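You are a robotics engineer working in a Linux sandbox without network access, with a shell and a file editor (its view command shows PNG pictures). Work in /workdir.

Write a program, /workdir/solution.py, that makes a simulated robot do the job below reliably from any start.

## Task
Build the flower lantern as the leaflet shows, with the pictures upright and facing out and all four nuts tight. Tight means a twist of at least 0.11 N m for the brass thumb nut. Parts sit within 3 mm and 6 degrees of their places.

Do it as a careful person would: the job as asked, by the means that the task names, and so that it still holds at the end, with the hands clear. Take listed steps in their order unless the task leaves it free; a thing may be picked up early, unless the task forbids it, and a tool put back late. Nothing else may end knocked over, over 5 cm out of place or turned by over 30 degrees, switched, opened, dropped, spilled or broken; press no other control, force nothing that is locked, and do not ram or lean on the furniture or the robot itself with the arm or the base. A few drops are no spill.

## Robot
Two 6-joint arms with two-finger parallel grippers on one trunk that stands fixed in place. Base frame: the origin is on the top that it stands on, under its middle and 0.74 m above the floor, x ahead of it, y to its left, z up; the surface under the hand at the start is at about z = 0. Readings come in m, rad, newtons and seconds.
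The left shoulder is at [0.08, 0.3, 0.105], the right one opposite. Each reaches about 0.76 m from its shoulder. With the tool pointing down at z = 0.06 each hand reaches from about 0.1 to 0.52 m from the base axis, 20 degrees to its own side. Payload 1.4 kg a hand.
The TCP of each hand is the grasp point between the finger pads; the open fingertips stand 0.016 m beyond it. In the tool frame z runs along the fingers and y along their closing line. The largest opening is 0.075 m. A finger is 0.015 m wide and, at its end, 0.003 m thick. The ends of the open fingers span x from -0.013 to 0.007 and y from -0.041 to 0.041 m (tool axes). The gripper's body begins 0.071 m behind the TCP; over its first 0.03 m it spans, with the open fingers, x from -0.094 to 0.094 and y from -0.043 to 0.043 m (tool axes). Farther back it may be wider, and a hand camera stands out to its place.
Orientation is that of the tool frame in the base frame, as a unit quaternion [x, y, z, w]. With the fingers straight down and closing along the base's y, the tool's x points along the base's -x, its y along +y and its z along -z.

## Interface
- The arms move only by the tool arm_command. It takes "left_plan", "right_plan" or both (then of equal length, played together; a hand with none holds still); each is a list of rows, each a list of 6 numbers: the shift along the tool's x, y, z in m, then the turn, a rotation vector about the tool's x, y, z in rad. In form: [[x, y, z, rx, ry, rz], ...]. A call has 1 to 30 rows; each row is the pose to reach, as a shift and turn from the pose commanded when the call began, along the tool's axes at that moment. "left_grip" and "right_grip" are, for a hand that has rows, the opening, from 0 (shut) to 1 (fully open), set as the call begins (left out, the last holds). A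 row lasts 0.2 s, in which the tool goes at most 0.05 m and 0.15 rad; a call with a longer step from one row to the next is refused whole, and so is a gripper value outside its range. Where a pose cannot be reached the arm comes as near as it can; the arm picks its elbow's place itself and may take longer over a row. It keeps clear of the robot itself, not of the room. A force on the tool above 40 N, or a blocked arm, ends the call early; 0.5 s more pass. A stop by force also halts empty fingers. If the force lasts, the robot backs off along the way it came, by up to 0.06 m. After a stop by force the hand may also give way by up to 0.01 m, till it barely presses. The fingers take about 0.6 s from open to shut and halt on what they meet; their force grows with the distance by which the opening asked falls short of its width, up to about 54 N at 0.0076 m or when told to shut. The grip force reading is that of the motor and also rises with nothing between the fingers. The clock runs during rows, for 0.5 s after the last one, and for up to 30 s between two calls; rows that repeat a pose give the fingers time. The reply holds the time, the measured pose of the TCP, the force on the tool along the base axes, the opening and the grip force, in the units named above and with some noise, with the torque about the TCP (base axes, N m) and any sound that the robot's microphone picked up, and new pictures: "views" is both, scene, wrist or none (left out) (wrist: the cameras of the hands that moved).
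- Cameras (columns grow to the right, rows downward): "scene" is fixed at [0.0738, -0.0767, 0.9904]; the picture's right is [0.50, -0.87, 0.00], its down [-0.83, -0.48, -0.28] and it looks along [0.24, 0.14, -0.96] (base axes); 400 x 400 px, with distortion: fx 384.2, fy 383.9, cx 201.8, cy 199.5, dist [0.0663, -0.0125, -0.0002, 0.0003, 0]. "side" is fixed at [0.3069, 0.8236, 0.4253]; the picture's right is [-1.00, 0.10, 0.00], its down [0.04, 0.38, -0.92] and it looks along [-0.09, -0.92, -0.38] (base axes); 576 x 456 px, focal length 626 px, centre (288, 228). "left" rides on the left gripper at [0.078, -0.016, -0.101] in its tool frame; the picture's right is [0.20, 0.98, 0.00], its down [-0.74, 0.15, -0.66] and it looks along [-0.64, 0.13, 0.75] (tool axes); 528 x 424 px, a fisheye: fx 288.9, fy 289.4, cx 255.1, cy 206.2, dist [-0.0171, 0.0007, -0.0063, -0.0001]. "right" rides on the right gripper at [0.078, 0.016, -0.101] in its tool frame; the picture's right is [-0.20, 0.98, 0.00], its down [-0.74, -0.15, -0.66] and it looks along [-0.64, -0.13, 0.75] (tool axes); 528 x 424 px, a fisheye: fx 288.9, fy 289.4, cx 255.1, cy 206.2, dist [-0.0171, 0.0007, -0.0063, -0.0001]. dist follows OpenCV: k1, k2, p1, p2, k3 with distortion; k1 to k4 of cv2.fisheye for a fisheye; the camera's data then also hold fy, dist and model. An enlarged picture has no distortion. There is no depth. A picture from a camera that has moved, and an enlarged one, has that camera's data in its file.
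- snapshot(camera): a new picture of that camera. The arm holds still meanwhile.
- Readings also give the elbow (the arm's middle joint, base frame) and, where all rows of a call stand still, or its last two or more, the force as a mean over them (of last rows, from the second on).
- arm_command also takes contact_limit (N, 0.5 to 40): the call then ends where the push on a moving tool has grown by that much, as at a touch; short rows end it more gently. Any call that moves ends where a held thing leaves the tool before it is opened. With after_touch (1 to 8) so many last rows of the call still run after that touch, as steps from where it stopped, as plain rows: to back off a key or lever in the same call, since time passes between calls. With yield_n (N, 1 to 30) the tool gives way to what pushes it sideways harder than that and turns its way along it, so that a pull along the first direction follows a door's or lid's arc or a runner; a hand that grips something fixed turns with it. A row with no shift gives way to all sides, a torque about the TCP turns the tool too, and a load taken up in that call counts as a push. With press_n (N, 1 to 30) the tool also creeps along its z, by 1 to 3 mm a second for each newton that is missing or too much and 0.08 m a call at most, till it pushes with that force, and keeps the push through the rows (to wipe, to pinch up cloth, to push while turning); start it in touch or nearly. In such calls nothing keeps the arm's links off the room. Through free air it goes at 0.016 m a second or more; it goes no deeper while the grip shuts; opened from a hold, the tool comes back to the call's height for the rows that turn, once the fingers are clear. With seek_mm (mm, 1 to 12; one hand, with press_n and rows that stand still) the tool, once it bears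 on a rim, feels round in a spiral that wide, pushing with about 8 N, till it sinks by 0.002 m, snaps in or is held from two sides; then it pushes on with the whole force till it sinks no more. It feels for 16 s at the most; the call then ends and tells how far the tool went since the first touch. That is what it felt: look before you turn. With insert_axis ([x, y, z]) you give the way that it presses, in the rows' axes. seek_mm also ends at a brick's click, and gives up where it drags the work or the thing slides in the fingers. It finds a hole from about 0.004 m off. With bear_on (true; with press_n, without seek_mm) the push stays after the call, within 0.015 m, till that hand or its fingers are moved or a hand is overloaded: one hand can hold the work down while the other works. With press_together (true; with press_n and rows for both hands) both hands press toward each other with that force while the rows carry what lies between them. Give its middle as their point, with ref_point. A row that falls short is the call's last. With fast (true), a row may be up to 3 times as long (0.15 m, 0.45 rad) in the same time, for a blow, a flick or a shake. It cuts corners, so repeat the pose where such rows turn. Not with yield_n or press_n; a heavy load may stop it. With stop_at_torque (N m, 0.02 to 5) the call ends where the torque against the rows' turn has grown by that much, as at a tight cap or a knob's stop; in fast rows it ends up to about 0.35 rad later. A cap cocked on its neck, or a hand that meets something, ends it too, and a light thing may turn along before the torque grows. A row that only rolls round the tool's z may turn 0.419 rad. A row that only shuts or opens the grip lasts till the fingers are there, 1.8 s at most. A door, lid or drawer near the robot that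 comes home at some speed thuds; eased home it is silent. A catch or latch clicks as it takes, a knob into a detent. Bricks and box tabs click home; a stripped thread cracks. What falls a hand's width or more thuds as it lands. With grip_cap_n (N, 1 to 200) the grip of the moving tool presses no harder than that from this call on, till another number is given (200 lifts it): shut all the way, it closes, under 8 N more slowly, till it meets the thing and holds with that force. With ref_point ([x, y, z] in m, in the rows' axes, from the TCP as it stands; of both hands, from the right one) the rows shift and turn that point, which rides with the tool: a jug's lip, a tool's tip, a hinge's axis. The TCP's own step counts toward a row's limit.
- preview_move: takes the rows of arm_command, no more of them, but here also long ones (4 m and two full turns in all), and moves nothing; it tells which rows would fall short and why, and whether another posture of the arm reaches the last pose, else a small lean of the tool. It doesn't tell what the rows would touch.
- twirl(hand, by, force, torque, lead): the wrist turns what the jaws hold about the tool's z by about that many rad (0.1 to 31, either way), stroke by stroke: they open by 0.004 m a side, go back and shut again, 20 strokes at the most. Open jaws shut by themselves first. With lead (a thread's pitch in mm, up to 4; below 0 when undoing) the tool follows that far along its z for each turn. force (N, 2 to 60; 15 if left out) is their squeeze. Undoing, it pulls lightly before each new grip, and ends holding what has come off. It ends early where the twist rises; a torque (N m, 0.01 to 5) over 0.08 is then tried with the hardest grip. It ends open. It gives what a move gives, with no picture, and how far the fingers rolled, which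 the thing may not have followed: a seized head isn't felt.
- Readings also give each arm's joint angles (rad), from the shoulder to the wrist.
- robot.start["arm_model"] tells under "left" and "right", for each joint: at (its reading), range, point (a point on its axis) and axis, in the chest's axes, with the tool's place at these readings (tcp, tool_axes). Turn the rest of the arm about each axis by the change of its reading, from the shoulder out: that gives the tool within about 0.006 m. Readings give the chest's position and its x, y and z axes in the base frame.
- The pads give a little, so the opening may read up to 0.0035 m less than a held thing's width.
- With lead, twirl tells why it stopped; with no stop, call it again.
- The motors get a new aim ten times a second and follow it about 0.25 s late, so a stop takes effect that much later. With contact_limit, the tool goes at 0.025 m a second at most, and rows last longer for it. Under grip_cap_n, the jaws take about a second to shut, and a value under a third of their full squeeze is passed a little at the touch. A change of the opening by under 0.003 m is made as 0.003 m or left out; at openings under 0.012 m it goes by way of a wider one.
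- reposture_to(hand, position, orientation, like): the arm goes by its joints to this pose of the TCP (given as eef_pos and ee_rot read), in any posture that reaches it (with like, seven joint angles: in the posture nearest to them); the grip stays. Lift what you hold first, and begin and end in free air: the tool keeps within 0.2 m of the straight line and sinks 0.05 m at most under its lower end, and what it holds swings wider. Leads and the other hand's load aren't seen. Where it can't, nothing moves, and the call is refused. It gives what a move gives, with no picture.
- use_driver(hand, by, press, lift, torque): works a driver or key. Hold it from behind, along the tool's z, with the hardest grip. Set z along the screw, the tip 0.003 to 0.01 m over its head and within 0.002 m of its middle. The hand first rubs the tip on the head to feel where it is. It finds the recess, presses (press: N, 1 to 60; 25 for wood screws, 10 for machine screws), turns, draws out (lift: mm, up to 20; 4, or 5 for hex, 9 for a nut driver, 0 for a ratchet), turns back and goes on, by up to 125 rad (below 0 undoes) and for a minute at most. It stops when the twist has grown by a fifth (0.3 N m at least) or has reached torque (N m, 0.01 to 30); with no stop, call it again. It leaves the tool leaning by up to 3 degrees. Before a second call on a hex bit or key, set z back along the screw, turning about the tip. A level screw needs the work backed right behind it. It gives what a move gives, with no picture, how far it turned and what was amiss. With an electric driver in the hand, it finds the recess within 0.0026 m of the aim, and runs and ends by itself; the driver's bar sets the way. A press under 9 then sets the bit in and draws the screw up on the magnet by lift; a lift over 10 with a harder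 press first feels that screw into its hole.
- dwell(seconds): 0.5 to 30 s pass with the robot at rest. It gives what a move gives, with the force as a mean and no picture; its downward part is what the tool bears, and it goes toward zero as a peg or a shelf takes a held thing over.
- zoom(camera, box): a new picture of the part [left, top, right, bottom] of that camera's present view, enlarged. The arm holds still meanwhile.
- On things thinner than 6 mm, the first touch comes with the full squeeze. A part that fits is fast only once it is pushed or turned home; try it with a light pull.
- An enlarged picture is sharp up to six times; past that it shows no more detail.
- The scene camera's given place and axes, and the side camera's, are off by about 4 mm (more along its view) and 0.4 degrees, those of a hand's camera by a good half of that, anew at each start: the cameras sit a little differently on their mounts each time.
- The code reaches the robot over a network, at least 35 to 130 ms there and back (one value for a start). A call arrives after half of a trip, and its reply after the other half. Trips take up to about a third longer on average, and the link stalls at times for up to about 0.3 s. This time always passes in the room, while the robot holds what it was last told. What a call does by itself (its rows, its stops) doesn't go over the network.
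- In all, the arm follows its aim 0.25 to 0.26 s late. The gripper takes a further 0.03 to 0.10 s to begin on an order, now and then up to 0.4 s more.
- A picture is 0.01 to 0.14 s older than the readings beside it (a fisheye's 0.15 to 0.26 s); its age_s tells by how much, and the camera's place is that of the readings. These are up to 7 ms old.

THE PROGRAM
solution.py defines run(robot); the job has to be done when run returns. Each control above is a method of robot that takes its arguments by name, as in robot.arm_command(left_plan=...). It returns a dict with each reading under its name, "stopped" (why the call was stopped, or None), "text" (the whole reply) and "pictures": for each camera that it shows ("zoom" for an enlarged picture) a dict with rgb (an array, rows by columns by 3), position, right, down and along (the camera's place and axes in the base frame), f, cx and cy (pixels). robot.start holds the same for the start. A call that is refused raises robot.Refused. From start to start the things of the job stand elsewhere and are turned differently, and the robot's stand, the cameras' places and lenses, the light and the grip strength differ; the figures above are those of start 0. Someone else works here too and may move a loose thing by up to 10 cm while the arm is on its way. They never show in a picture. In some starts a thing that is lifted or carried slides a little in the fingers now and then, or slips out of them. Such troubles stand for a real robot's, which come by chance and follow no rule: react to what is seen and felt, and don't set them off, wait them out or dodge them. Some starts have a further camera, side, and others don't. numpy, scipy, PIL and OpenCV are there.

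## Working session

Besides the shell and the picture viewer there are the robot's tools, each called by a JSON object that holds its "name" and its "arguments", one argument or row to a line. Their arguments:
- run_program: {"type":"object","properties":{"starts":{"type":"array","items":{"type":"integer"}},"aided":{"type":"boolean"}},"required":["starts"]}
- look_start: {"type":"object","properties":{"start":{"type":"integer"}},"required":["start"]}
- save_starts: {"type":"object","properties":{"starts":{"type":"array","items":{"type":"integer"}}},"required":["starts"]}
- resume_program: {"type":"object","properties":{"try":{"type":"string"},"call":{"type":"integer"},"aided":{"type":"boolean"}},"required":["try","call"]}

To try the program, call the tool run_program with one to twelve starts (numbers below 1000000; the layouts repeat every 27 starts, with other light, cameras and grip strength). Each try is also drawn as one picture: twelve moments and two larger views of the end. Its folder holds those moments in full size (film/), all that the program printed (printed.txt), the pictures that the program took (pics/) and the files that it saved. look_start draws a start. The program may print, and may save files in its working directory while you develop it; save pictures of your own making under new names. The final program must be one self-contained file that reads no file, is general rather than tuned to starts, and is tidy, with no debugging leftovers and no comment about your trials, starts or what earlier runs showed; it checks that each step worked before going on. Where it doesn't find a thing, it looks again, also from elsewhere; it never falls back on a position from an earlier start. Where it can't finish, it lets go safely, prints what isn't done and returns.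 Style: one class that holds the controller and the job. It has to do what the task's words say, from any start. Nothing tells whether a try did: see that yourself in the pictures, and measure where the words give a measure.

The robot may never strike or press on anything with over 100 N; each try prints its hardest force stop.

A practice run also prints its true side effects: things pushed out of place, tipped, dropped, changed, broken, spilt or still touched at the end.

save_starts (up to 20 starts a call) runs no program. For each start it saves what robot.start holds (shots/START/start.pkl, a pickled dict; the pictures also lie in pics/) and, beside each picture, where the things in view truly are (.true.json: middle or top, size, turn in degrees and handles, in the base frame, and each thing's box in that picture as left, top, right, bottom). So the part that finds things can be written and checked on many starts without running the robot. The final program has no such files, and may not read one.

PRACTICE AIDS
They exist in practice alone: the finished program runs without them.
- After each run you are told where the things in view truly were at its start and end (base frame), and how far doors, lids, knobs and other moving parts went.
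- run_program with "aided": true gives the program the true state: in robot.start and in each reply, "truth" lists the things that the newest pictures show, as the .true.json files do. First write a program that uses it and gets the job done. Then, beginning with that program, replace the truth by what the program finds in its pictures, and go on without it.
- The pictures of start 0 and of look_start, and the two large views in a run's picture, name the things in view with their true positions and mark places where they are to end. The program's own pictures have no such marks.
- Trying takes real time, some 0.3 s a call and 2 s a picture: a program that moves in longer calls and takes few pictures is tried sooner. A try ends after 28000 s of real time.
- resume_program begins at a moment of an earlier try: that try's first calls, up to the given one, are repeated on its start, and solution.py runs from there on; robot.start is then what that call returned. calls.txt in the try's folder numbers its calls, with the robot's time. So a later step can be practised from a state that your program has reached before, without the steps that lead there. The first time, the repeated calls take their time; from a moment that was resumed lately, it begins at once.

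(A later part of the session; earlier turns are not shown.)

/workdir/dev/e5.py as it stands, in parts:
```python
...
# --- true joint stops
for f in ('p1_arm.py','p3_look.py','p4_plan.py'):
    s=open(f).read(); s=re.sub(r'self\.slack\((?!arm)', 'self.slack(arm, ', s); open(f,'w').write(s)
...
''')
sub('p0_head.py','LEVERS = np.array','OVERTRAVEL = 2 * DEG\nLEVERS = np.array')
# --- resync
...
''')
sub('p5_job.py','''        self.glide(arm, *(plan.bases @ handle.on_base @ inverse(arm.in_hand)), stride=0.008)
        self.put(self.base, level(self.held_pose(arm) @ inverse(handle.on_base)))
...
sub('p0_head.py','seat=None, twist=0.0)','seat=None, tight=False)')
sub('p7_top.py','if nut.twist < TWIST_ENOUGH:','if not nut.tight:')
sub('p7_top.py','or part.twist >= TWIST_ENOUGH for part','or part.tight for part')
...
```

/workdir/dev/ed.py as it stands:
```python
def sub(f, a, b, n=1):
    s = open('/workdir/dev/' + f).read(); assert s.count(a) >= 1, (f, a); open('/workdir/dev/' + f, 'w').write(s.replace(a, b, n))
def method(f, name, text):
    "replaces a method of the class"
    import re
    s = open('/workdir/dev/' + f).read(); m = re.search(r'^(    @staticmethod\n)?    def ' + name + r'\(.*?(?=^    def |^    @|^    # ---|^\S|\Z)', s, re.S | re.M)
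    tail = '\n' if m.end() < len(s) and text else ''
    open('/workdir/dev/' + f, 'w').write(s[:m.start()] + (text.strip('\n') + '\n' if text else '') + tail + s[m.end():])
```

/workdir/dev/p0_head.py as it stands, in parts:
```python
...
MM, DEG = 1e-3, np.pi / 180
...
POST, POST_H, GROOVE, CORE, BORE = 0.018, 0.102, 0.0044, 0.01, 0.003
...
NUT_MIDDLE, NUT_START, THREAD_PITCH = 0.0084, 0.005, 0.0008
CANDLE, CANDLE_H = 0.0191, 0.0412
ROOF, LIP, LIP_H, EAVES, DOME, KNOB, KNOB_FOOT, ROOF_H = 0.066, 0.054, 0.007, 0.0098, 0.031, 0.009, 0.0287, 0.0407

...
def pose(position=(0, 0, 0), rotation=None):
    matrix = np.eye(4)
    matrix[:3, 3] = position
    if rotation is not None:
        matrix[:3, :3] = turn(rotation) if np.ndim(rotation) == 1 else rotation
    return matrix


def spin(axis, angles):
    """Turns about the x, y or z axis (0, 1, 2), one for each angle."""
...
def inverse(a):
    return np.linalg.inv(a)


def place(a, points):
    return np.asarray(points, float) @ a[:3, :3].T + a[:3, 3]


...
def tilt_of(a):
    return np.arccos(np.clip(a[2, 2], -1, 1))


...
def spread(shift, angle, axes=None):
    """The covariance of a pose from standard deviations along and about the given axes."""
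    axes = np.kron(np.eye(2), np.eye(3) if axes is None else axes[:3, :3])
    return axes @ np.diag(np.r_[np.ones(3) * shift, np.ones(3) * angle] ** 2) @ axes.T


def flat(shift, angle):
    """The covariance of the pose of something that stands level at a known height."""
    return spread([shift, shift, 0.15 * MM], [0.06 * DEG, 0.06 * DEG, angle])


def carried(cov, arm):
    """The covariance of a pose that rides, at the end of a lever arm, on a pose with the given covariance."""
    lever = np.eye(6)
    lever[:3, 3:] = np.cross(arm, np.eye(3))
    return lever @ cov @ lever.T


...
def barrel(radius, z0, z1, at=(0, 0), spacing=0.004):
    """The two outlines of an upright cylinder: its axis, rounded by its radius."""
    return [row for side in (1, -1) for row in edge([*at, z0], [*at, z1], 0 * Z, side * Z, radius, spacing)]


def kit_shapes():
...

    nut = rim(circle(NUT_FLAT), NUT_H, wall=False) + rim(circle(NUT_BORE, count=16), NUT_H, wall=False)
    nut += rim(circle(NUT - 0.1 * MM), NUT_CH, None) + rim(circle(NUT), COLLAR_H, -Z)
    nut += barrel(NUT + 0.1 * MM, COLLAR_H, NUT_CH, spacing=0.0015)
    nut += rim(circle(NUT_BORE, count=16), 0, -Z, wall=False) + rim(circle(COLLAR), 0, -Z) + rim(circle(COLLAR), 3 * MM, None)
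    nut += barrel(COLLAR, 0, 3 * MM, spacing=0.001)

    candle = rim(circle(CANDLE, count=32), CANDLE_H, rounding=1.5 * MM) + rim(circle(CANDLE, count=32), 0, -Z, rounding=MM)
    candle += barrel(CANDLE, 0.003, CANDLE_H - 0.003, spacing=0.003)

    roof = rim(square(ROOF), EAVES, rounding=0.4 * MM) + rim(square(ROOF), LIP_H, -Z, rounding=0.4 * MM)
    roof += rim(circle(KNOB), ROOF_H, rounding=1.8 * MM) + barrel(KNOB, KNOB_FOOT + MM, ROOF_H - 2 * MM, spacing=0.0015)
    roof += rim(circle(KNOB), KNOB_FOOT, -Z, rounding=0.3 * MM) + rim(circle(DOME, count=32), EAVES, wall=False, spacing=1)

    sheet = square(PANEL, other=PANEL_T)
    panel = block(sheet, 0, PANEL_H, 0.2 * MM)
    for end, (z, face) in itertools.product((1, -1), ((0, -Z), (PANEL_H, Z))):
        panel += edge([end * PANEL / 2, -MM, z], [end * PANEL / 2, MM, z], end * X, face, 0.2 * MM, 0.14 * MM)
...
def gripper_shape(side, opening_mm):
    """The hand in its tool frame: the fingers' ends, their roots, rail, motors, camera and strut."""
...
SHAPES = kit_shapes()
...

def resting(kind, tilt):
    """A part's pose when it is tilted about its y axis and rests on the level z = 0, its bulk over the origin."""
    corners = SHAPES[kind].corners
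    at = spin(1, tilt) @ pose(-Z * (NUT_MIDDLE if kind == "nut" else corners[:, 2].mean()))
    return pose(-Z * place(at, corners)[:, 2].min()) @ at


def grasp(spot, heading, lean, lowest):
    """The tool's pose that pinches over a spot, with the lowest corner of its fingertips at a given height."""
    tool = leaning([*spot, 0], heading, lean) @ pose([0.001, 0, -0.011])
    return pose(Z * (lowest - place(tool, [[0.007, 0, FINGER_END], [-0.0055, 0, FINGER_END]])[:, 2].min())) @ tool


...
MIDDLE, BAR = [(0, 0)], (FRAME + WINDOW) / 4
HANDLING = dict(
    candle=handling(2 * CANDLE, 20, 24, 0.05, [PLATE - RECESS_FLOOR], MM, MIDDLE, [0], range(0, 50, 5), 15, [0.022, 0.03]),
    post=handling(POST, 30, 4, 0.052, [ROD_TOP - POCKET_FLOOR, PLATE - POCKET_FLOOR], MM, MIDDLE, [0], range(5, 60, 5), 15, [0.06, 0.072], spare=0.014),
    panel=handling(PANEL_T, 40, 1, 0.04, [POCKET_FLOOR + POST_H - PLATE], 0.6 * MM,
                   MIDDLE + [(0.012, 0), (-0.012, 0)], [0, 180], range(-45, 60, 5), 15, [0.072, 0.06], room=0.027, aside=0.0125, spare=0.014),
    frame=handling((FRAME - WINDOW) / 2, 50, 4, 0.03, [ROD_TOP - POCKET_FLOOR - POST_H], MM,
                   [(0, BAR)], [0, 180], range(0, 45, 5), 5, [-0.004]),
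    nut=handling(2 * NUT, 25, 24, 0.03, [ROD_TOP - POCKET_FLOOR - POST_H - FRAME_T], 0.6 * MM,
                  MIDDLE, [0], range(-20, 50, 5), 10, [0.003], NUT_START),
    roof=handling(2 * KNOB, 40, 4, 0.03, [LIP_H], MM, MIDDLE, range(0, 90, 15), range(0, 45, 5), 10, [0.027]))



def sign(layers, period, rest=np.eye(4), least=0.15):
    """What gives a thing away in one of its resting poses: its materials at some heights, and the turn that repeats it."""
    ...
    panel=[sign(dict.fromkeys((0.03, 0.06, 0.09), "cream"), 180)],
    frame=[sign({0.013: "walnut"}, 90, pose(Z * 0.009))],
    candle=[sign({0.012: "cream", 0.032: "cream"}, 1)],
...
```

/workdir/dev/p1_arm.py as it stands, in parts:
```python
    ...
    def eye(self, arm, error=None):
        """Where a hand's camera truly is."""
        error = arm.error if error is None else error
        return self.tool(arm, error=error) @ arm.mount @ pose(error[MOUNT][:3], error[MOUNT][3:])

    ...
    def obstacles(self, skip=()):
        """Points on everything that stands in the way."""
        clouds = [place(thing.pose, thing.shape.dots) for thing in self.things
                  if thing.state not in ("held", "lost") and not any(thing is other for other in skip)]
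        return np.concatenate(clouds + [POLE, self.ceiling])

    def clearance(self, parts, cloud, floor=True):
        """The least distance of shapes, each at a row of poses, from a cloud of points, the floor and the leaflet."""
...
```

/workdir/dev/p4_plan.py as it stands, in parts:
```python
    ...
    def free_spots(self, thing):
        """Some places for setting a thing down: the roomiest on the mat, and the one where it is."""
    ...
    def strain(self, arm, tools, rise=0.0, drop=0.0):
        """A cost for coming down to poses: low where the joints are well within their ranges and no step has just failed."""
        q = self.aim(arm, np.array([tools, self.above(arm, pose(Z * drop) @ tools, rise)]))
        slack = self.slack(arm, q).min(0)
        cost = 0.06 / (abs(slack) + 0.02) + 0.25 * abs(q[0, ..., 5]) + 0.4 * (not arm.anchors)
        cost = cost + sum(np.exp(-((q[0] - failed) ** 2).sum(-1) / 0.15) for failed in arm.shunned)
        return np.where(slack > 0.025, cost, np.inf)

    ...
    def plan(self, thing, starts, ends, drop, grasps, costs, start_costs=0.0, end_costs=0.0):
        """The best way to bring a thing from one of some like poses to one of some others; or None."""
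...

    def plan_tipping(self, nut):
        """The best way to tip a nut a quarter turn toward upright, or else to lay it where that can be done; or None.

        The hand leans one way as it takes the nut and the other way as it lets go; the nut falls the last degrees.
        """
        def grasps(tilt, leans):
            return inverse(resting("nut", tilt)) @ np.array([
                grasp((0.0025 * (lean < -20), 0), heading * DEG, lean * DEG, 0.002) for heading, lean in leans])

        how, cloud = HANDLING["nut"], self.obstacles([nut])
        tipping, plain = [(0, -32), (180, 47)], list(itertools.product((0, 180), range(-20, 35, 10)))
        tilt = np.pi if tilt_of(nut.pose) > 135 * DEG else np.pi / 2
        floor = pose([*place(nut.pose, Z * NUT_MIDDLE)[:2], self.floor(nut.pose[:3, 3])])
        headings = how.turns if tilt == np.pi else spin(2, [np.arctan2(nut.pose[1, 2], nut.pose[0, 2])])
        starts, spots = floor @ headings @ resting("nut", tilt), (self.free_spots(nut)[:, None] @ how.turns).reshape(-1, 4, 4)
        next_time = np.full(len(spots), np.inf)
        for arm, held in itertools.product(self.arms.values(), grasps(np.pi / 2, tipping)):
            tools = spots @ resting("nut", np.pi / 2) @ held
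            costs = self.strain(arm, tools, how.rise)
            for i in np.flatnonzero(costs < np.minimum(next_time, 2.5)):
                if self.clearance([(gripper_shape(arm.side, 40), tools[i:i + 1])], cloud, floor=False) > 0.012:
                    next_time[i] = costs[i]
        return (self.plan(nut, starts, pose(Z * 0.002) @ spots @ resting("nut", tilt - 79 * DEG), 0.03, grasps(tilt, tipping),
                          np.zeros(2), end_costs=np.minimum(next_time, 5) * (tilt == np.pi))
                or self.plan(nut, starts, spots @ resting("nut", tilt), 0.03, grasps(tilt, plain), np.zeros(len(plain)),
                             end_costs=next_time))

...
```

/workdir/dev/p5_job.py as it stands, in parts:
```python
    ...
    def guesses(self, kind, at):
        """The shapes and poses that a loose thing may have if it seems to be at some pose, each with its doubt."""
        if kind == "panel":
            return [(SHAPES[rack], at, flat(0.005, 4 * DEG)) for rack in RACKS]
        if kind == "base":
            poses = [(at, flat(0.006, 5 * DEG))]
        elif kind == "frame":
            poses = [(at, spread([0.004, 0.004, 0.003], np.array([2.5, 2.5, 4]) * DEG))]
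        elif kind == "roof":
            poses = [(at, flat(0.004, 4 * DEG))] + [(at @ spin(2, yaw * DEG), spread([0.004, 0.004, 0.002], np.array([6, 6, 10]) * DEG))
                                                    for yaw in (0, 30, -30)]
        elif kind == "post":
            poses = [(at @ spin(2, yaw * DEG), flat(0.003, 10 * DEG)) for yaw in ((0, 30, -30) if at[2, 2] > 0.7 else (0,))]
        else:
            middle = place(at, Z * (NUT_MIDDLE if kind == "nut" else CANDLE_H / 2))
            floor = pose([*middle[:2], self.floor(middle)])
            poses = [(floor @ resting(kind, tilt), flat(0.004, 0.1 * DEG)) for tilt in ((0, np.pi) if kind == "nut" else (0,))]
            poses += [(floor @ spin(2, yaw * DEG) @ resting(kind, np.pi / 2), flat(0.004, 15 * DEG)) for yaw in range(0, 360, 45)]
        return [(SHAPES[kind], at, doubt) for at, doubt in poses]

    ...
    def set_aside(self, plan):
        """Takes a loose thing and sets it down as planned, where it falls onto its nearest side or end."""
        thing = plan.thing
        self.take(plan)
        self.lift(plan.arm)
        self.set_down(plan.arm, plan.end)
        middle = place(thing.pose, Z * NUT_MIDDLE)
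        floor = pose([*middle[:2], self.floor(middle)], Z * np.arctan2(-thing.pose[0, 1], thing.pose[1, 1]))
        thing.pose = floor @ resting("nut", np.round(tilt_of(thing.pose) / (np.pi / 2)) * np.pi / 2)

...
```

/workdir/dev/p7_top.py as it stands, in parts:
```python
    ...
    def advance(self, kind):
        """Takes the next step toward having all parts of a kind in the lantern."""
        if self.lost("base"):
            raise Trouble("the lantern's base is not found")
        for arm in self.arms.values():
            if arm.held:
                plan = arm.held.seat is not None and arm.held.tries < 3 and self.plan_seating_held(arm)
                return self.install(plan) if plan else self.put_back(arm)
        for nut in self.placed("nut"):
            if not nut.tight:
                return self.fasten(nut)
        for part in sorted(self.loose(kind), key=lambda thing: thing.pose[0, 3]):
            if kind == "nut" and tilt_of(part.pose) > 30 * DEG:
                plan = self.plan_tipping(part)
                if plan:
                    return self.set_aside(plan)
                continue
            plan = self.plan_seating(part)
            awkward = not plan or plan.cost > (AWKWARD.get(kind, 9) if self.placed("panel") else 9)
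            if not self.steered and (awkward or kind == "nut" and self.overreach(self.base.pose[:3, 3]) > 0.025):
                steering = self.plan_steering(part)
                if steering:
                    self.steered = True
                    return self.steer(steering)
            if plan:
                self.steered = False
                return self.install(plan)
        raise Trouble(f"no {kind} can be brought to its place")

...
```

```bash
cd /workdir/dev && cat p3_look.py p6_find.py
```

```text
    # ------------------------------------------------------------------ looking

    def zoom(self, lens, points):
        """An enlarged picture that shows some points, as far as the camera sees them; or None."""
        pixels = self.project(lens, points)
        low, high = np.clip(pixels.min(0) - 4, 0, lens.size), np.clip(pixels.max(0) + 4, 0, lens.size)
        if (high - low).min() < 6:
            return None
        side = np.clip((high - low).max(), lens.size.max() / 6, 330)
        corner = np.clip((low + high - side) / 2, 0.5, lens.size - side - 0.5)
        reply = self.robot.zoom(camera=lens.camera, box=[*corner.tolist(), *(corner + side).tolist()])
        return self.make_view(lens.camera, reply["pictures"]["zoom"])

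    def look(self, arm, *subjects):
        """Pictures from a hand's camera: a wide one that places it on the grid, and one of each set of points."""
        time.sleep(0.25)
        lens = arm.lens
        lens.pose = self.eye(arm)
        spots = place(self.mat, MAT_SPOTS)
        pixels = self.project(lens, spots)
        spots = spots[((pixels > [60, 0]) & (pixels < lens.size - [60, 100])).all(1)]
        spots = spots[~self.hidden(lens.pose[:3, 3], spots, self.blockers() + self.hand_blockers(arm))]
        spots = spots[np.argsort(np.linalg.norm(spots - lens.pose[:3, 3], axis=1))[:120]]
        wide = self.zoom(lens, spots) if len(spots) > 5 else None
        views = [view for view in [wide] + [self.zoom(lens, points) for points in subjects] if view]
        if not views:
            return []
        arm.looks += 1
        arm.mount = nudge(arm.mount, gap(arm.mount, inverse(arm.read) @ views[0].read) / arm.looks)
        self.set_reading(arm, views[0].read @ inverse(arm.mount))
        if wide:
            wide.pose, prior = self.eye(arm), self.eye_cov(arm) + spread(0.1 * MM, 0.03 * DEG)
            fit = self.fit_grid(wide, prior)
            if fit:
                self.anchor(arm, wide, fit, prior)
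        for view in views:
            view.pose, view.hand = self.eye(arm), self.hand_blockers(arm)
        return views

    def anchor(self, arm, view, fit, prior):
        """Settles which lines of the grid a camera sees, and learns from that where it is.

        Where the arm's model leaves a doubt, the green has to end at the mat's outline.
        """
        def outline_met(at):
            view.pose = at
            inside, outside, beyond = [place(self.mat, [MAT_EDGES[:, :3] + MAT_EDGES[:, 6:9] * out * MM]) for out in (-5, 5, 15)]
            return np.sum(self.paint(view, green, inside) * self.paint(view, ~green, outside)
                          - self.paint(view, green, outside) - self.paint(view, green, beyond))

        poses = [pose(self.mat[:3, :2] @ cells * PITCH) @ fit.pose for cells in itertools.product(range(-4, 5), repeat=2)]
        steps, green = np.array([gap(view.pose, at) for at in poses]), self.is_green(view.rgb)
        misses = (steps @ inverse(prior + inverse(fit.information + np.eye(6))) * steps).sum(1)
        best, second = np.argsort(misses)[:2]
        if misses[second] < 4 * misses[best] + 60:
            scores = np.array([outline_met(at) for at in poses]) - 0.1 * misses
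            second, best = np.argsort(scores)[-2:]
            if scores[best] < scores[second] + 6:
                return
        if misses[best] > 25:
            arm.cov[PLAY, PLAY] += np.eye(6) * (0.3 * DEG) ** 2
        self.learn(arm, poses[best], fit.information)
        arm.anchors, arm.green = arm.anchors + 1, np.median(view.rgb[green], axis=0)

    def blockers(self, *skip):
        """The solids of the things, which may hide something from a camera."""
        held = {id(arm.held): self.held_pose(arm) for arm in self.arms.values() if arm.held}
        return [(held.get(id(thing), thing.pose), planes, 0.5 * MM) for thing in self.things
                if thing.state != "lost" and not any(thing is other for other in skip) for planes in thing.shape.solids]

    def hand_blockers(self, arm):
        return [(self.tool(arm), planes, 1.5 * MM) for planes in gripper_shape(arm.side, round(arm.opening / MM)).solids[:5]]

    def vantages(self, arm, points, weights):
        """Poses from which a hand's camera looks at some points, and for each which of them it shows well."""
        count, radial = 1500, points - FOOT * [1, arm.side, 1]
        pick = self.rng.choice(len(points), size=count, p=weights / weights.sum())
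        tools = leaning([0, 0, 0], np.arctan2(radial[pick, 1], radial[pick, 0]) + self.rng.normal(0, 0.9, count),
                        self.rng.uniform(-0.1, 0.6, count)) @ spin(0, self.rng.uniform(-0.25, 0.25, count))
        tools[:, :3, 3] = points[pick] - np.einsum("nij,nj->ni", tools[:, :3, :3], arm.mount[:3, 3] + np.outer(
            self.rng.uniform(0.17, 0.4, count), unit(np.array([-0.33, 0, 0.94]))))
        cloud, tools = self.obstacles(), tools[self.slack(arm, self.aim(arm, tools)) > 0.07]
        clear = (tool for tool in tools if self.hand_clearance(arm, tool[None], cloud) > 0.025)
        tools, shown = np.array(list(itertools.islice(clear, 150))), []
        for arm.lens.pose in tools @ arm.mount if len(tools) else []:
            pixels, sight = self.project(arm.lens, points), arm.lens.pose[:3, 3] - points
            shown.append(((pixels > [105, 10]) & (pixels < [415, 215])).all(1) * np.clip(
                (0.55 - np.linalg.norm(sight, axis=1)) / 0.15, 0, 1) * (unit(sight)[:, 2] > 0.45))
        return tools, np.reshape(shown, (len(tools), len(points)))

    def scan(self, arm, tool, shown):
        """Takes a hand to a vantage and keeps its picture of the table for the search for parts."""
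        self.travel(arm, tool, None if arm.held else FULL_OPENING)
        spots = place(self.mat, TABLE_SPOTS)
        anchors, views = arm.anchors, self.look(arm, np.r_[spots[shown > 0], spots[shown > 0] + 0.09 * Z])
        if views and (arm.anchors > anchors or anchors >= ANCHORS):
            self.keep(views[-1], arm.green)
            self.unseen *= 1 - 0.6 * shown * ~self.hidden(self.eye(arm)[:3, 3], spots + 0.01 * Z, self.blockers())

    def calibrate(self, arm):
        """Learns an arm's errors from views of the mat out of postures that differ widely."""
        on_mat = (abs(TABLE_SPOTS[:, :2]) < MAT_HALF - 0.02).all(1)
        tools, shown = self.vantages(arm, place(self.mat, TABLE_SPOTS), 1.0 * on_mat)
        angles, grid, novelty = self.aim(arm, tools), np.minimum(shown @ on_mat / 70, 1) ** 2, np.full(len(tools), 2.0)
        for _ in range(2 * ANCHORS):
            novelty *= self.slack(arm, self.aim(arm, tools)) > 0.02
            index = np.argmax(grid * novelty * np.sqrt(shown @ (self.unseen * (on_mat + 0.3))))
            self.scan(arm, tools[index], shown[index])
            if arm.anchors >= ANCHORS:
                return
            novelty = np.minimum(novelty, np.linalg.norm((angles - angles[index]) * [2, 1, 1, 2, 2, 1], axis=1))
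        raise Trouble(f"the {arm.name} camera cannot be placed on the mat's grid")

    def explore(self):
        """Looks where the table has been seen the least, with the hand that sees the most of that."""
        options = []
        for arm in self.arms.values():
            tools, shown = self.vantages(arm, place(self.mat, TABLE_SPOTS), self.unseen)
            gains = shown @ self.unseen * (2 if arm is self.working else 1)
            options += [(gains[i], arm.name, tools[i], shown[i]) for i in np.argsort(gains)[-1:]]
        _, name, tool, shown = max(options, key=lambda option: option[0])
        known = self.arms[name].anchors >= ANCHORS
        self.call_up(self.arms[name])
        if known:
            self.scan(self.arms[name], tool, shown)

    def rise(self, arm):
        """Lifts a hand straight out of whatever it is among, and what it holds over the lantern's rods."""
        at = self.tool(arm)
        height = MAT_TOP + ROD_TOP + 0.008 - self.held_pose(arm)[2, 3] if arm.held else min(0.03, 0.17 - at[2, 3])
        lifted = self.reachable(arm, [pose(Z * max(height, 0.0) * share) @ at for share in (1, 0.95, 0.9, 0.7, 0.4, 0)])
        high = leaning([*at[:2, 3], max(0.23, lifted[2, 3])], np.arctan2(-at[1, 0], -at[0, 0]), 27 * DEG)
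        way = np.r_[line(at, lifted, 0.01), line(lifted, high, 0.03)]
        self.follow(arm, self.aim(arm, way) + arm.bias, hold=0)

    # ------------------------------------------------------------------ finding the mat and the parts

    def place_mat(self, views):
        """Puts the mat where green ends along the most of its outline. Returns the share of the outline that is seen."""
        step, best = 0.004, 0.0
        cells = np.stack(np.meshgrid(np.arange(-0.1, 0.9, step), np.arange(-1, 1, step), [MAT_TOP], indexing="ij"), -1)[:, :, 0]
        green = np.max([self.paint(view, self.is_green(view.rgb), cells) for view in views], axis=0)
        offsets = np.moveaxis(np.mgrid[-90:91, -90:91], 0, -1) * step
        for yaw in np.arange(-30, 30.1, 0.5) * DEG:
            outside = (abs(offsets @ turn(Z * yaw)[:2, :2]) - MAT_HALF).max(-1) / 0.012
            kernel = -outside * np.exp(-outside ** 2)
            score = cv2.filter2D(green, -1, kernel / kernel[kernel > 0].sum(), borderType=cv2.BORDER_CONSTANT)
            if score.max() > best:
                best, self.mat = score.max(), pose(cells.reshape(-1, 3)[score.argmax()], Z * yaw)
        return best

    def paint(self, view, mask, points):
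        """A mask's values where a view shows some points; zero outside the picture."""
        return self.sample(np.pad(mask.astype(np.float32), 1), self.project(view, points) + 1)

    def find_mat(self):
        """Clears both hands away and finds the mat, in pictures from before and after that."""
        def picture(camera):
            return self.make_view(camera, self.robot.snapshot(camera=camera)["pictures"][camera])

        fixed, riding = [self.make_view("scene", self.robot.start["pictures"]["scene"])], []
        for arm in self.arms.values():
            self.rise(arm)
            riding.append(picture(arm.name))
            self.follow(arm, [PARKED])
        fixed.append(picture("scene"))
        if self.place_mat(fixed) < 0.4 and self.place_mat(fixed + riding) < 0.25:
            raise Trouble("the mat is not in sight")

    def keep(self, view, green):
        """Keeps a picture for the search, its pixels labelled by the material whose colour is the nearest."""
        r, g, b = np.moveaxis(np.log((view.rgb + 4) / (green + 4)), -1, 0)
        tints = np.dstack([r - g, g - b, (r + g + b) / 20])[:, :, None]
        view.labels = np.argmin(((tints - np.array(list(TINTS.values()), np.float32)) ** 2).sum(-1), -1).astype(np.int8)
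        view.open = np.ones(view.labels.shape, bool)
        self.mask(view, view.hand + self.blockers(*self.placed() * (self.base.state == "lost")))
        self.views.append(view)

    def mask(self, view, blockers):
        """Marks the pixels of a kept picture that some solids account for."""
        pixels = (np.mgrid[:132, :132].T.reshape(-1, 2) + 0.5) * view.size / 132 - 0.5
        covered = self.hidden(view.pose[:3, 3], place(view.pose, self.rays(view, pixels)),
                              [(at, planes, margin + 1.5 * MM) for at, planes, margin in blockers])
        view.open &= cv2.resize(covered.reshape(132, 132).astype(np.uint8), view.size, interpolation=cv2.INTER_NEAREST) == 0

    def votes(self, view, materials, points, among=True):
        """For some points: whether a kept picture shows them in the colour of some materials, and whether at all."""
        coloured = np.isin(view.labels, [list(TINTS).index(material) for material in materials])
        return np.array([self.paint(view, mask & among, points) for mask in (coloured, view.labels >= 0)])

    def candidates(self, kind, signs):
        """The poses at which a kind's shape fits the space that has its colour in the kept pictures, the best first."""
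        step, low, high, found = 0.004, TABLE_SPOTS.min(0), TABLE_SPOTS.max(0), []
        cells = place(self.mat, np.moveaxis(np.mgrid[low[0]:high[0]:step, low[1]:high[1]:step, :1], 0, -1)[:, :, 0])
        cells[..., 2] = self.floor(cells)
        offsets = np.moveaxis(np.mgrid[-24:25, -24:25, :1], 0, -1).reshape(-1, 3) * step
        for sign in signs:
            rests = spin(2, np.arange(0, sign.period, 6) * DEG) @ sign.rest
            scores = np.zeros((len(rests), *cells.shape[:2]))
            for height, material in sign.layers.items():
                hits, seen = sum(self.votes(view, [material], cells + Z * height, view.open) for view in self.views)
                share = (hits - 0.3 * seen) / (seen + 1) / len(sign.layers)
                for rest, score in zip(rests, scores):
                    local = np.c_[place(inverse(rest), offsets + Z * height), np.ones(len(offsets))].T
                    outside = np.min([(planes @ local).max(0) for planes in SHAPES[kind].solids], axis=0).reshape(49, 49)
                    inner, ring = outside < step / 2, (outside > step) & (outside < 3.5 * step)
                    score += cv2.filter2D(share, -1, inner / inner.sum(), borderType=cv2.BORDER_CONSTANT)
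                    score -= 0.7 * cv2.filter2D(np.maximum(share, 0), -1, ring / ring.sum(), borderType=cv2.BORDER_CONSTANT)
            best = scores.max(0)
            found += [(best[i, j], pose(cells[i, j], Z * yaw_of(self.mat)) @ rests[scores[:, i, j].argmax()])
                      for i, j in np.argwhere((best == ndimage.maximum_filter(best, 9)) & (best > sign.least))]
        return [at for _, at in sorted(found, key=lambda entry: -entry[0])]

    def tally(self, thing, view, materials, points):
        """How many of some points of a thing a kept picture shows in the colour of some materials, and how many at all."""
        points = place(thing.pose, points)
        covered = self.hidden(view.pose[:3, 3], points, self.blockers(thing) + view.hand)
        return self.votes(view, materials, points)[:, 0] @ ~covered

    def best_views(self, thing):
        """Up to four kept pictures that show much of a thing in its colour."""
        points, materials = SHAPES[thing.kind].dots, SIGNS[thing.kind][0].layers.values()
        hits, seen = np.array([self.tally(thing, view, materials, points[::len(points) // 200 + 1]) for view in self.views]).T
        sizes = hits * (hits > 0.4 * seen) / [np.linalg.norm((view.pose - thing.pose)[:3, 3]) for view in self.views]
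        return [self.views[i] for i in np.argsort(-sizes)[:4] if sizes[i] > 0.25 * sizes.max()]

    def put(self, thing, at):
        """Notes a thing's pose; the lantern's parts ride on its base."""
        thing.pose = at
        for part in self.placed() if thing is self.base else []:
            part.pose = at @ part.on_base

    def confirm(self, thing, guesses):
        """Whether colours and edges in at least two kept pictures bear out one of some guesses, which lie close together."""
        before = thing.pose
        self.put(thing, guesses[0][1])
        views = self.best_views(thing)
        if len(views) > 1 and self.relocate(thing, views, guesses) and len(self.best_views(thing)) > 1 and all(
                np.linalg.norm((other.pose - thing.pose)[:3, 3]) > 0.015 for other in self.loose(thing.kind)):
            return True
        self.put(thing, before)
        return False

    def holder(self, kind, at):
        """Notes a stand, a peg or the rails, unless they are known."""
        if all(thing.kind != kind or np.linalg.norm((thing.pose - at)[:3, 3]) > 0.03 for thing in self.things):
            self.things.append(Record(kind=kind, shape=SHAPES[kind], pose=at, state="fixed"))

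    def face_panel(self, panel):
        """Turns a panel's pose round if its picture is on the other face. Returns whether the kept pictures tell."""
        face, front = self.rng.uniform([-0.03, 0, 0.02], [0.03, 0, 0.085], (300, 3)), 0.0
        for view in self.views:
            flowers, seen = self.tally(panel, view, ["brass", "red", "blue"], face)
            facing = unit(place(panel.pose, Z * PANEL_H / 2) - view.pose[:3, 3]) @ panel.pose[:3, 1]
            front += (flowers - 0.015 * seen) * np.sign(facing) * (abs(facing) > 0.45)
        return front > 10 or front < -10 and self.relocate(panel, self.best_views(panel), self.guesses("panel", panel.pose @ spin(2, np.pi)))

    def adopt(self, thing):
        """Notes a thing that has been found on the table, with what it stands in or lies on."""
        thing.state, thing.seat = "loose", None
        for view in self.views:
            self.mask(view, [(thing.pose, planes, 0.5 * MM) for planes in thing.shape.solids])
        if thing.kind == "post" and tilt_of(thing.pose) < 30 * DEG:
            self.holder("peg", thing.pose)
        if thing.kind == "frame" and all(other.kind != "rails" for other in self.things):
            rails = [at for at in self.candidates("rails", [RAILS]) if np.linalg.norm((at - thing.pose)[:2, 3]) < 0.12]
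            if rails:
                self.holder("rails", rails[0])

    def detect(self, kind):
        """Looks for the lost things of a kind in the kept pictures: where they were being put, and on the table."""
        if len(self.views) < 2 or not self.lost(kind):
            return
        for thing in self.lost(kind):
            if thing.seat is not None and self.base.state != "lost":
                seated = self.base.pose @ pose(Z * HANDLING[kind].rest) @ thing.seat
                if self.confirm(thing, [(SHAPES[kind], seated, spread([0.5 * MM, 0.5 * MM, 2 * MM], DEG))]):
                    thing.state, thing.on_base = "placed", inverse(self.base.pose) @ thing.pose
        places = self.candidates(kind, SIGNS[kind])[:len(self.lost(kind)) + 4]
        if kind == "base" and self.placed():
            last = yaw_of(self.base.pose)
            places = [pose(at[:3, 3], Z * (last + wrap(yaw_of(at) - last, np.pi / 2))) for at in [self.base.pose] + places]
        for at in places:
            for thing in self.lost(kind)[:1]:
                if self.confirm(thing, self.guesses(kind, at)) and (kind != "panel" or self.face_panel(thing)):
                    self.adopt(thing)

    def lost(self, kind=None):
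        return [thing for thing in self.things if thing.state == "lost" and kind in (None, thing.kind)]

    def clutter(self):
        """Points on whatever may stand to the left and right of the mat, where none of the kit's parts is."""
        spots = place(self.mat, SIDE_SPOTS) - Z * MAT_TOP
        return spots[KDTree([thing.pose[:2, 3] for thing in self.things]).query(spots[:, :2])[0] > 0.045 + 0.8 * spots[:, 2]]

    def survey(self):
        """Looks round the table till all lost things are found, first near where they were; the hands stay above them."""
        spots, beyond = place(self.mat, TABLE_SPOTS), np.maximum(abs(TABLE_SPOTS[:, :2]) - MAT_HALF, 0)
        self.views, self.unseen = [], np.exp(-np.linalg.norm(beyond, axis=1) / 0.1) * (spots[:, 0] > 0)
        if self.working:
            self.rise(self.working)
            self.unseen += 10 * np.exp(-(KDTree([thing.pose[:2, 3] for thing in self.lost()]).query(spots[:, :2])[0] / 0.1) ** 2)
        try:
            for _ in range(10):
                if self.lost():
                    self.ceiling = np.r_[self.clutter(), spots + Z * max(thing.shape.corners[:, 2].max() for thing in self.lost())]
                    self.explore()
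                    for kind in SIGNS:
                        self.detect(kind)
        finally:
            self.views, self.ceiling = [], self.clutter()
```

```bash
cd /workdir/dev && rm -rf bak3 && mkdir bak3 && cp p*.py bak3/ && cat > e6.py <<'EOF'
from ed import sub, method
sub('p0_head.py', '''    candle += barrel(CANDLE, 0.003, CANDLE_H - 0.003, spacing=0.003)
''', '''    candle += barrel(CANDLE, 0.003, CANDLE_H - 0.003, spacing=0.003) + barrel(FLAME, 0.048, 0.054, spacing=0.001)
''')
sub('p0_head.py', 'CANDLE, CANDLE_H = 0.0191, 0.0412\n', 'CANDLE, CANDLE_H, FLAME = 0.0191, 0.0412, 0.003\n')
sub('p0_head.py', '''def resting(kind, tilt):
    """A part's pose when it is tilted about its y axis and rests on the level z = 0, its bulk over the origin."""
    corners = SHAPES[kind].corners
    at = spin(1, tilt) @ pose(-Z * (NUT_MIDDLE if kind == "nut" else corners[:, 2].mean()))
    return pose(-Z * place(at, corners)[:, 2].min()) @ at
''', '''# The parts that can be stood up again: the height of their middle, and how far from it along their axis they are
# taken, how high the fingertips stay, and by how much they are then turned; a squat part falls the last degrees.
TIPPING = dict(candle=Record(middle=CANDLE_H / 2, along=0.0, tips=0.01, angle=79 * DEG),
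               post=Record(middle=POST_H / 2, along=0.025, tips=0.002, angle=90 * DEG),
               nut=Record(middle=NUT_MIDDLE, along=0.0, tips=0.002, angle=79 * DEG))


def resting(kind, tilt):
    """A part's pose when it is tilted about its y axis and rests on the level z = 0, its middle over the origin."""
    at = spin(1, tilt) @ pose(-Z * TIPPING[kind].middle)
    return pose(-Z * place(at, SHAPES[kind].corners)[:, 2].min()) @ at
''')
sub('p0_head.py', '[(0, BAR)], [0, 180], range(0, 45, 5), 5, [-0.004]),', '[(0, BAR)], [0, 180], range(0, 45, 5), 5, [-0.004, 0.001]),')
sub('p0_head.py', '''frame=[sign({0.013: "walnut"}, 90, pose(Z * 0.009))],''', '''frame=[sign({0.013: "walnut"}, 90, pose(Z * 0.009)), sign({0.005: "walnut"}, 90)],''')
sub('p0_head.py', '''0.027]))



def sign''', '''0.027]))


def sign''')
method('p4_plan.py', 'plan_tipping', '''    def plan_tipping(self, thing):
        """The best way to tip a thing a quarter turn toward upright, or else to lay it where that can be done; or None.

        The hand leans one way as it takes the thing and the other way as it lets go.
        """
        def grasps(tilt, leans):
            return inverse(resting(kind, tilt)) @ np.array([
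                grasp((way.along + 0.0025 * (lean < -20), 0), heading * DEG, lean * DEG, way.tips) for heading, lean in leans])

        kind, cloud = thing.kind, self.obstacles([thing])
        how, way, lying = HANDLING[kind], TIPPING[kind], resting(kind, np.pi / 2)
        tipping, plain = [(0, -32), (180, 47)], list(itertools.product((0, 180), range(-20, 35, 10)))
        tilt = np.pi if tilt_of(thing.pose) > 135 * DEG else np.pi / 2
        either_end = np.array([np.eye(4), pose(Z * POST_H, X * np.pi)])
        starts = thing.pose @ (how.turns if tilt == np.pi else either_end[:2 if kind == "post" else 1])
        spots = (self.free_spots(thing)[:, None] @ spin(2, np.arange(0, 360, 15) * DEG)).reshape(-1, 4, 4)
        next_time = np.full(len(spots), np.inf)
        for arm, held in itertools.product(self.arms.values(), grasps(np.pi / 2, tipping)):
            costs, hand = self.strain(arm, spots @ lying @ held, how.rise), gripper_shape(arm.side, round(how.gape / MM) + 10)
            for i in np.flatnonzero(costs < np.minimum(next_time, 2.5)):
                at = spots[i:i + 1] @ lying
                if self.clearance([(hand, at @ held), (thing.shape, at)], cloud, floor=False) > 0.012:
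                    next_time[i] = costs[i]
        tipped = pose(Z * 0.002 * (kind != "post")) @ spots @ resting(kind, tilt - way.angle)
        return (self.plan(thing, starts, tipped, 0.03, grasps(tilt, tipping), np.zeros(2), end_costs=np.minimum(next_time, 5) * (tilt == np.pi))
                or self.plan(thing, starts, spots @ resting(kind, tilt), 0.03, grasps(tilt, plain), np.zeros(len(plain)), end_costs=next_time))
''')
sub('p5_job.py', '''        elif kind == "post":
            poses = [(at @ spin(2, yaw * DEG), flat(0.003, 10 * DEG)) for yaw in ((0, 30, -30) if at[2, 2] > 0.7 else (0,))]
        else:
            middle = place(at, Z * (NUT_MIDDLE if kind == "nut" else CANDLE_H / 2))
''', '''        elif kind == "post" and tilt_of(at) < 30 * DEG:
            poses = [(at @ spin(2, yaw * DEG), flat(0.003, 10 * DEG)) for yaw in (0, 30, -30)]
        elif kind == "post":
            doubts = flat(0.005, 6 * DEG), spread([0.005, 0.005, 0.004], 6 * DEG)
            poses = [(at, carried(doubt, -at[:3, 2] * POST_H / 2)) for doubt in doubts]
        else:
            middle = place(at, Z * TIPPING[kind].middle)
''')
sub('p5_job.py', '''        middle = place(thing.pose, Z * NUT_MIDDLE)
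        floor = pose([*middle[:2], self.floor(middle)], Z * np.arctan2(-thing.pose[0, 1], thing.pose[1, 1]))
        thing.pose = floor @ resting("nut", np.round''', '''        middle = place(thing.pose, Z * TIPPING[thing.kind].middle)
        floor = pose([*middle[:2], self.floor(middle)], Z * np.arctan2(-thing.pose[0, 1], thing.pose[1, 1]))
        thing.pose = floor @ resting(thing.kind, np.round''')
sub('p7_top.py', 'if kind == "nut" and tilt_of(part.pose) > 30 * DEG:', 'if kind in TIPPING and tilt_of(part.pose) > 30 * DEG:')
EOF
python3 e6.py && cat mock.py && cat xh.py x9.py && cat dbg.py
```

```text
"ideal robot: checks the planning and the code paths of the whole job"
from off import *
import traceback
class Ideal:
    def __init__(s,B):
        s.B=B; s.t=0; s.n=0; s.cmd={n:a.read.copy() for n,a in B.arms.items()}; s.read=dict(s.cmd); s.open={n:.075 for n in B.arms}; s.width=0; s.looks=0; s.clip=0
    def reply(s):
        r=dict(stopped=None,time_s=s.t,text='')
        for n in s.cmd:
            r.update({n+'_eef_pos':s.read[n][:3,3],n+'_ee_rot':Rotation.from_matrix(s.read[n][:3,:3]).as_quat(),n+'_opening':s.open[n],n+'_contact_force':[0,0,0],n+'_torque':[0,0,0]})
        return r
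    def arm_command(s,fast=False,**k):
        s.n+=1
        for n,a in s.B.arms.items():
            rows=k.get(n+'_plan')
            if rows is None: continue
            assert 1<=len(rows)<=30
            P=[np.eye(4)]+[pose(r[:3],r[3:]) for r in rows]
            for p,q in zip(P,P[1:]):
                g=gap(p,q); assert np.linalg.norm(g[:3])<=.05*(3 if fast else 1) and np.linalg.norm(g[3:])<=.15*(3 if fast else 1),g
            s.cmd[n]=s.cmd[n]@P[-1]; q=B.joints(a,s.cmd[n])
            d=q-a.q; q=a.q+np.sign(d)*np.maximum(abs(d)-STICTION*.8,0)
            s.read[n]=B.forward(a,np.clip(q,Q_MIN,Q_MAX)); s.t+=.2*len(rows)+.6
            if n+'_grip' in k: s.open[n]=max(k[n+'_grip']*.075,s.width)
        return s.reply()
def mock(s,seed):
    global B
    B=fake(s); R=B.robot=Ideal(B); rng=np.random.default_rng(seed); B.rng=rng
    for a in B.arms.values(): a.error=rng.normal(size=39)*ERROR_SIZES*.8; a.error[LASH]=-.1*DEG; a.error[PLAY]=0
    def look(arm,*sub): arm.anchors+=1; R.t+=.6; R.looks+=1; return []
    B.look=look; B.fit=lambda thing,views,at,prior,*a,**k: Record(pose=at,share=1.,cov=prior,count=99)
    take,tighten=B.take,B.tighten
    def take2(plan): R.width=HANDLING[plan.thing.kind].width; return take(plan)
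    B.take=take2; B.tighten=lambda *a: tighten(*a)*0+.22
    return B,R
if __name__=='__main__':
  seed=int(os.environ.get('SEED',0))
  for s in [int(a) for a in sys.argv[1:]] or LAYOUTS:
    B,R=mock(s,seed*100+s); out=[]; t0=time.process_time()
    for name in ('install','steer','set_aside'):
        def f(plan,old=getattr(B,name),name=name): out.append(dict(install='',steer='S',set_aside='T')[name]+f'{plan.arm.name[0]}{plan.cost:.1f}'); return old(plan)
        setattr(B,name,f)
    try:
        B.unseen=np.ones(len(TABLE_SPOTS)); B.keep=lambda *a:0
        for t in B.things:
            t.seat=None
            if t.kind=='panel': t.pose=level(t.pose); t.shape=SHAPES[list(RACKS)[0]]
        B.things=[t for t in B.things if t.kind!='stand']
        def relocate(thing,views,guesses,blur=0): return True
        B.relocate=relocate
        B.ceiling=B.clutter()
        for a in B.arms.values(): B.rise(a)
        for a in B.arms.values(): B.park(a)
        k=0; last=None
        while B.undone():
            kind=B.undone()[0]
            if kind!=last: out.append(kind[:3]+':'); k=0; last=kind
            B.advance(kind); k+=1; assert k<20
        for a in B.arms.values(): B.park(a)
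        out.append('r '+' '.join(str(round(min(np.linalg.norm((n.pose[:3,3]-FOOT*[1,sd,1])[:2]) for sd in (1,-1))*100)) for n in B.placed('nut')))
    except Exception as e: out.append('FAIL '+repr(e)+' '+' '.join(f'{f.name}:{f.lineno}' for f in traceback.extract_tb(e.__traceback__)[1:]))
    print(f'{s:2d} {R.t:.0f}s {R.n}c {R.looks}l cpu{time.process_time()-t0:.0f}',' '.join(out),flush=True)
def before_method(name, before):
    old = getattr(LanternBuilder, name)
    def new(self, *a, **k):
        before(self, *a, **k); return old(self, *a, **k)
    setattr(LanternBuilder, name, new)
def _lean(G): return round(np.arctan2(-G[2, 0], -G[2, 2]) / DEG)
for _n in ('install', 'steer', 'set_aside'):
    before_method(_n, lambda B, p, _n=_n: log('==', _n.upper(), p.thing.kind, p.arm.name, *(('at', p.start[:3, 3] * 1e3, 'lean', _lean(p.grasp)) if hasattr(p, 'start') else ('held',)), 'cost', round(p.cost, 1), *((f'turn {wrap(yaw_of(p.bases[-1]) - yaw_of(B.base.pose)) / DEG:.0f}', (p.bases[-1] - B.base.pose)[:2, 3] * 1e3) if _n == 'steer' else ())))
wrap_method('take', lambda B, r, p: log('TOOK', p.thing.kind, 'opening', p.arm.opening, mmdeg(gap(inverse(p.grasp), p.arm.in_hand))))
wrap_method('enter', lambda B, r, arm, *a: log('   lag', round(r * 1e3, 1), 'F', arm.force))
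wrap_method('sight', lambda B, g, arm, seat: log('   REL', arm.held.kind, mmdeg(gap(g, B.held_pose(arm))), 'F', arm.force))
wrap_method('tighten', lambda B, r, *a: log('   TWIST', round(r, 3), np.array(B.twists) * 100))
wrap_method('install', lambda B, r, p: log('   SEATED', p.thing.kind, mmdeg(gap(p.thing.seat, p.thing.on_base))))
wrap_method('steer', lambda B, r, p: log('   STEERED', mmdeg(gap(p.bases[-1], B.base.pose))))
def _refit(B, r, arm, thing, *a):
    if thing.kind == 'nut' and thing.state == 'placed': log('   nut', r, mmdeg(gap(thing.seat, thing.on_base))[:22])
wrap_method('refit', _refit)
def vs_truth(thing, at):
    h = dict(base=.135, post=POST_H, panel=PANEL_H, frame=.008, nut=NUT_H, candle=.061, roof=ROOF_H)[thing.kind]
    c = place(at, Z * h / 2); ts = [t for t in getattr(SPY, 'truth', []) if t['name'].endswith(thing.kind)]
    if not ts: return ''
    t = min(ts, key=lambda t: np.linalg.norm(t['centre'] - c)); return f"T{np.round((c - t['centre']) * 1e3, 1)} tilt {tilt_of(at) / DEG:.1f}/{t['tilt']}"
wrap_method('refit_held', lambda B, r, arm, views: log('   HELD', mmdeg(gap(B.plan_now, arm.in_hand)), vs_truth(arm.held, B.held_pose(arm))))
def _took(B, r, p): B.plan_now = p.arm.in_hand; log('   GRIPPED', vs_truth(p.thing, B.held_pose(p.arm)))
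wrap_method('take', _took)
wrap_method('settle', lambda B, r, *a, **k: r or log('   not settled'))
def true(B, *names, low=.0):
    seen = {}
    for cam in ('scene', 'side'):
        if cam in CAMS or cam == 'scene':
            try: seen.update({(t['name'], tuple(t['centre'])): t for t in B.robot.snapshot(camera=cam).get('truth', [])})
            except Exception: pass
    for t in seen.values():
        if any(t['name'].endswith(n) for n in names) and t['centre'][2] > low: log('      TRUE', t['name'], t['centre'], t['yaw'], t['tilt'])
CAMS = ('side',)
KINDS = ('candle', 'post', 'panel', 'frame', 'nut', 'roof')
def _ms(B, t):
    log('TROUBLE', t, ' '.join(f'{f.name}:{f.lineno}' for f in _tb.extract_tb(t.__traceback__)[1:] if f.name != 'new'))
before_method('make_safe', _ms)
def _desc(t): return f"{t.kind}{np.round(t.pose[:3, 3] * 1e3).astype(int)}t{tilt_of(t.pose) / DEG:.0f} {vs_truth(t, t.pose @ (spin(0, -3 * DEG) if t.kind == 'panel' else np.eye(4)))}"
wrap_method('adopt', lambda B, r, t: log('FOUND', _desc(t)))
wrap_method('explore', lambda B, r: log('explored', B.working.name, len(B.views)))
wrap_method('survey', lambda B, r: (log('SURVEYED lost:', [t.kind for t in B.lost()]), save_state(B)))
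wrap_method('advance', lambda B, r, k: save_state(B))
wrap_method('make_safe', lambda B, r, k: save_state(B))
wrap_method('relocate', lambda B, r, t, views, *a: t.state == 'loose' and log('RELOCATED', r, _desc(t)))
def job(B, first=None):
    try:
        if first: B.find_mat = first
        B.run(); log('END', B.undone()); print(round(SPY.time), 's')
    except Exception as e:
        log('CRASH', repr(e), ' '.join(f'{f.name}:{f.lineno}' for f in _tb.extract_tb(e.__traceback__)[1:] if f.name != 'new')); save_state(B); print('CRASH', repr(e), SPY.time)
    finally: flush()

def _swing(old=LanternBuilder.swing):
    def new(B, arm, tools, width):
        t = SPY.time; r = old(B, arm, tools, width)
        log('   swing', 'shut' if width < .02 else 'open', len(tools), f'{SPY.time - t:.1f}s twist {r:.3f} open {arm.opening * 1e3:.1f}', 'dq', (B.joints(arm, arm.command) - arm.q) * 1e3, 'off', (B.tool(arm) - tools[-1])[:3, 3] * 1e3, 'q', arm.q)
        return r
    LanternBuilder.swing = new
_swing()
def run(robot):
    global VERBOSE
    VERBOSE = 2
    job(begin(robot))

# ---- development only: logging
import time as _time, pickle as _pickle, os as _os, traceback as _tb
np.set_printoptions(precision=2, suppress=True, linewidth=200, sign=' ')
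class Spy:
    def __init__(s, r): s.r = r; s.start = r.start; s.Refused = r.Refused; s.n = 0; s.last = r.start; s.t0 = _time.time(); s.time = 0; s.alltruth = []
    def __getattr__(s, name):
        def f(**k):
            s.n += 1; t0 = _time.time(); rep = getattr(s.r, name)(**k); TIMES[name] = TIMES.get(name, 0) + _time.time() - t0
            s.truth = rep.get('truth', []) or getattr(s, 'truth', [])
            if name != 'zoom':
                s.last = rep if 'time_s' in rep else s.last; s.time = rep.get('time_s', s.time)
                if rep.get('stopped'): log('STOPPED', name, rep['stopped'])
                for l in rep['text'].split('\n'):
                    if not l.startswith(('left_', 'right_', 'chest', 'time_s', 'taken')) and 'joints allow' not in l and l.strip(): log('   TEXT', l[:260])
            return rep
        return f
SPY = None; TIMES = {}; LOG = open('log.txt', 'w')
def log(*a): print(f'[{SPY.n} {SPY.time:.0f}s {_time.time() - SPY.t0:.0f}r]', *a, file=LOG, flush=True)
def mmdeg(g): return f'{g[:3] * 1e3}mm {g[3:] / DEG}deg'
def draw(B, view, items):
    im = np.clip(view.rgb * 1.2, 0, 255).astype(np.uint8)[..., ::-1].copy()
    for edges, at, bl in items:
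        l = B.outline(view, edges, at, bl)
        if not l.shows.any(): continue
        o, c = B.match(view, l, 2.)
        for p, n, ok in zip(l.pixels[l.shows], l.normals[l.shows], (c > .4) & (abs(o) < 1.3)):
            t = n[::-1] * [1, -1] * 1.5
            cv2.line(im, tuple(((p - t) * 16).astype(int)), tuple(((p + t) * 16).astype(int)), (255, 255, 0) if ok else (0, 0, 255), 1, cv2.LINE_AA, 4)
    return im[::-1, ::-1].copy() if view.camera in HANDS else im
def wrap_method(name, after):
    if not hasattr(LanternBuilder, name): return
    old = getattr(LanternBuilder, name)
    def new(self, *a, **k):
        r = old(self, *a, **k); after(self, r, *a, **k); return r
    setattr(LanternBuilder, name, new)
VERBOSE = 1; SAVE = True
def _fit(B, r, thing, views, at, prior, edges=None, **k):
    if VERBOSE > 1 and (thing.state != 'lost' or r.share > .4): log('   fit', thing.kind, thing.state, mmdeg(gap(at, r.pose)), 'share', round(r.share, 2), r.count)
    if SAVE and thing.state != 'lost':
        for v in views:
            if hasattr(v, 'n'):
                v.items[id(thing)] = (thing.shape.edges if edges is None else edges, r.pose, B.blockers(thing) + v.hand); PENDING[v.n] = (B, v)
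PENDING = {}
def flush():
    _os.makedirs('dbg', exist_ok=True)
    for n, (B, v) in PENDING.items(): cv2.imwrite(f'dbg/{n:04d}.jpg', draw(B, v, v.items.values()))
    PENDING.clear()
def _zoom(B, v, *a, **k):
    flush()
    if v: v.n = SPY.n; v.items = {}
wrap_method('fit', _fit); wrap_method('zoom', _zoom)
def _grid(B, r, view, prior):
    if VERBOSE > 1: log('   grid', view.camera, *((mmdeg(gap(view.pose, r.pose)), round(r.share, 2), 'sd', np.sqrt(np.diag(inverse(r.information + np.eye(6))))[:3] * 1e3) if r else ('none',)))
wrap_method('fit_grid', _grid)
def _anch(old=LanternBuilder.anchor):
    def new(B, arm, view, fit, prior):
        n, eye = arm.anchors, view.pose; old(B, arm, view, fit, prior)
        if view.pose is not eye: log('anchor by edges', arm.name, arm.anchors > n, (B.eye(arm) - eye)[:3, 3] * 1e3)
    LanternBuilder.anchor = new
_anch()
def _cal(B, r, arm):
    sd = np.sqrt(np.diag(arm.cov)); log('calibrated', arm.name, 'foot', mmdeg(arm.error[FOOT_ERROR]), 'off', arm.error[OFFSET] / DEG, 'mount', mmdeg(arm.error[MOUNT]), 'sd', sd[MOUNT][:3] * 1e3, 'lash', arm.error[LASH] / DEG)
wrap_method('calibrate', _cal)
def _settle(B, r, arm, *a, **k):
    if VERBOSE > 2: log('   settled', 'bias', arm.bias * 1e3, 'F', arm.force)
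wrap_method('settle', _settle)
def begin(robot):
    global SPY
    SPY = Spy(robot); return LanternBuilder(SPY)
def by_truth(B):
    r = B.robot.snapshot(camera='scene'); t = B.robot.start['truth'] + r['truth']
    B.things = things_from_truth(B, list({(x['name'], round(x['centre'][0], 2), round(x['centre'][1], 2)): x for x in t}.values())); B.mat = mat_from(B.things); B.base = next(t for t in B.things if t.kind == 'base')
    log(len(B.things), 'things')
def save_state(B):
    flush(); _pickle.dump({k: v for k, v in vars(B).items() if k != 'robot'}, open(f'state{SPY.n}.pkl', 'wb')); log('STATE saved', {k: round(v) for k, v in TIMES.items()}, 'cpu', round(_time.process_time()))
def load_state(robot, path):
    global SPY
    SPY = Spy(robot); B = LanternBuilder.__new__(LanternBuilder); B.robot = SPY; vars(B).update(_pickle.load(open(path, 'rb')))
    SPY.n = int(path.split('state')[-1][:-4])
    if 'left_eef_pos' in robot.start: B.take_readings(robot.start)
    return B
def third_view(B, cam, points):
    p = B.robot.start['pictures'].get(cam) or B.robot.snapshot(camera=cam)['pictures'][cam]
    return B.zoom(B.make_view(cam, p), points)
```

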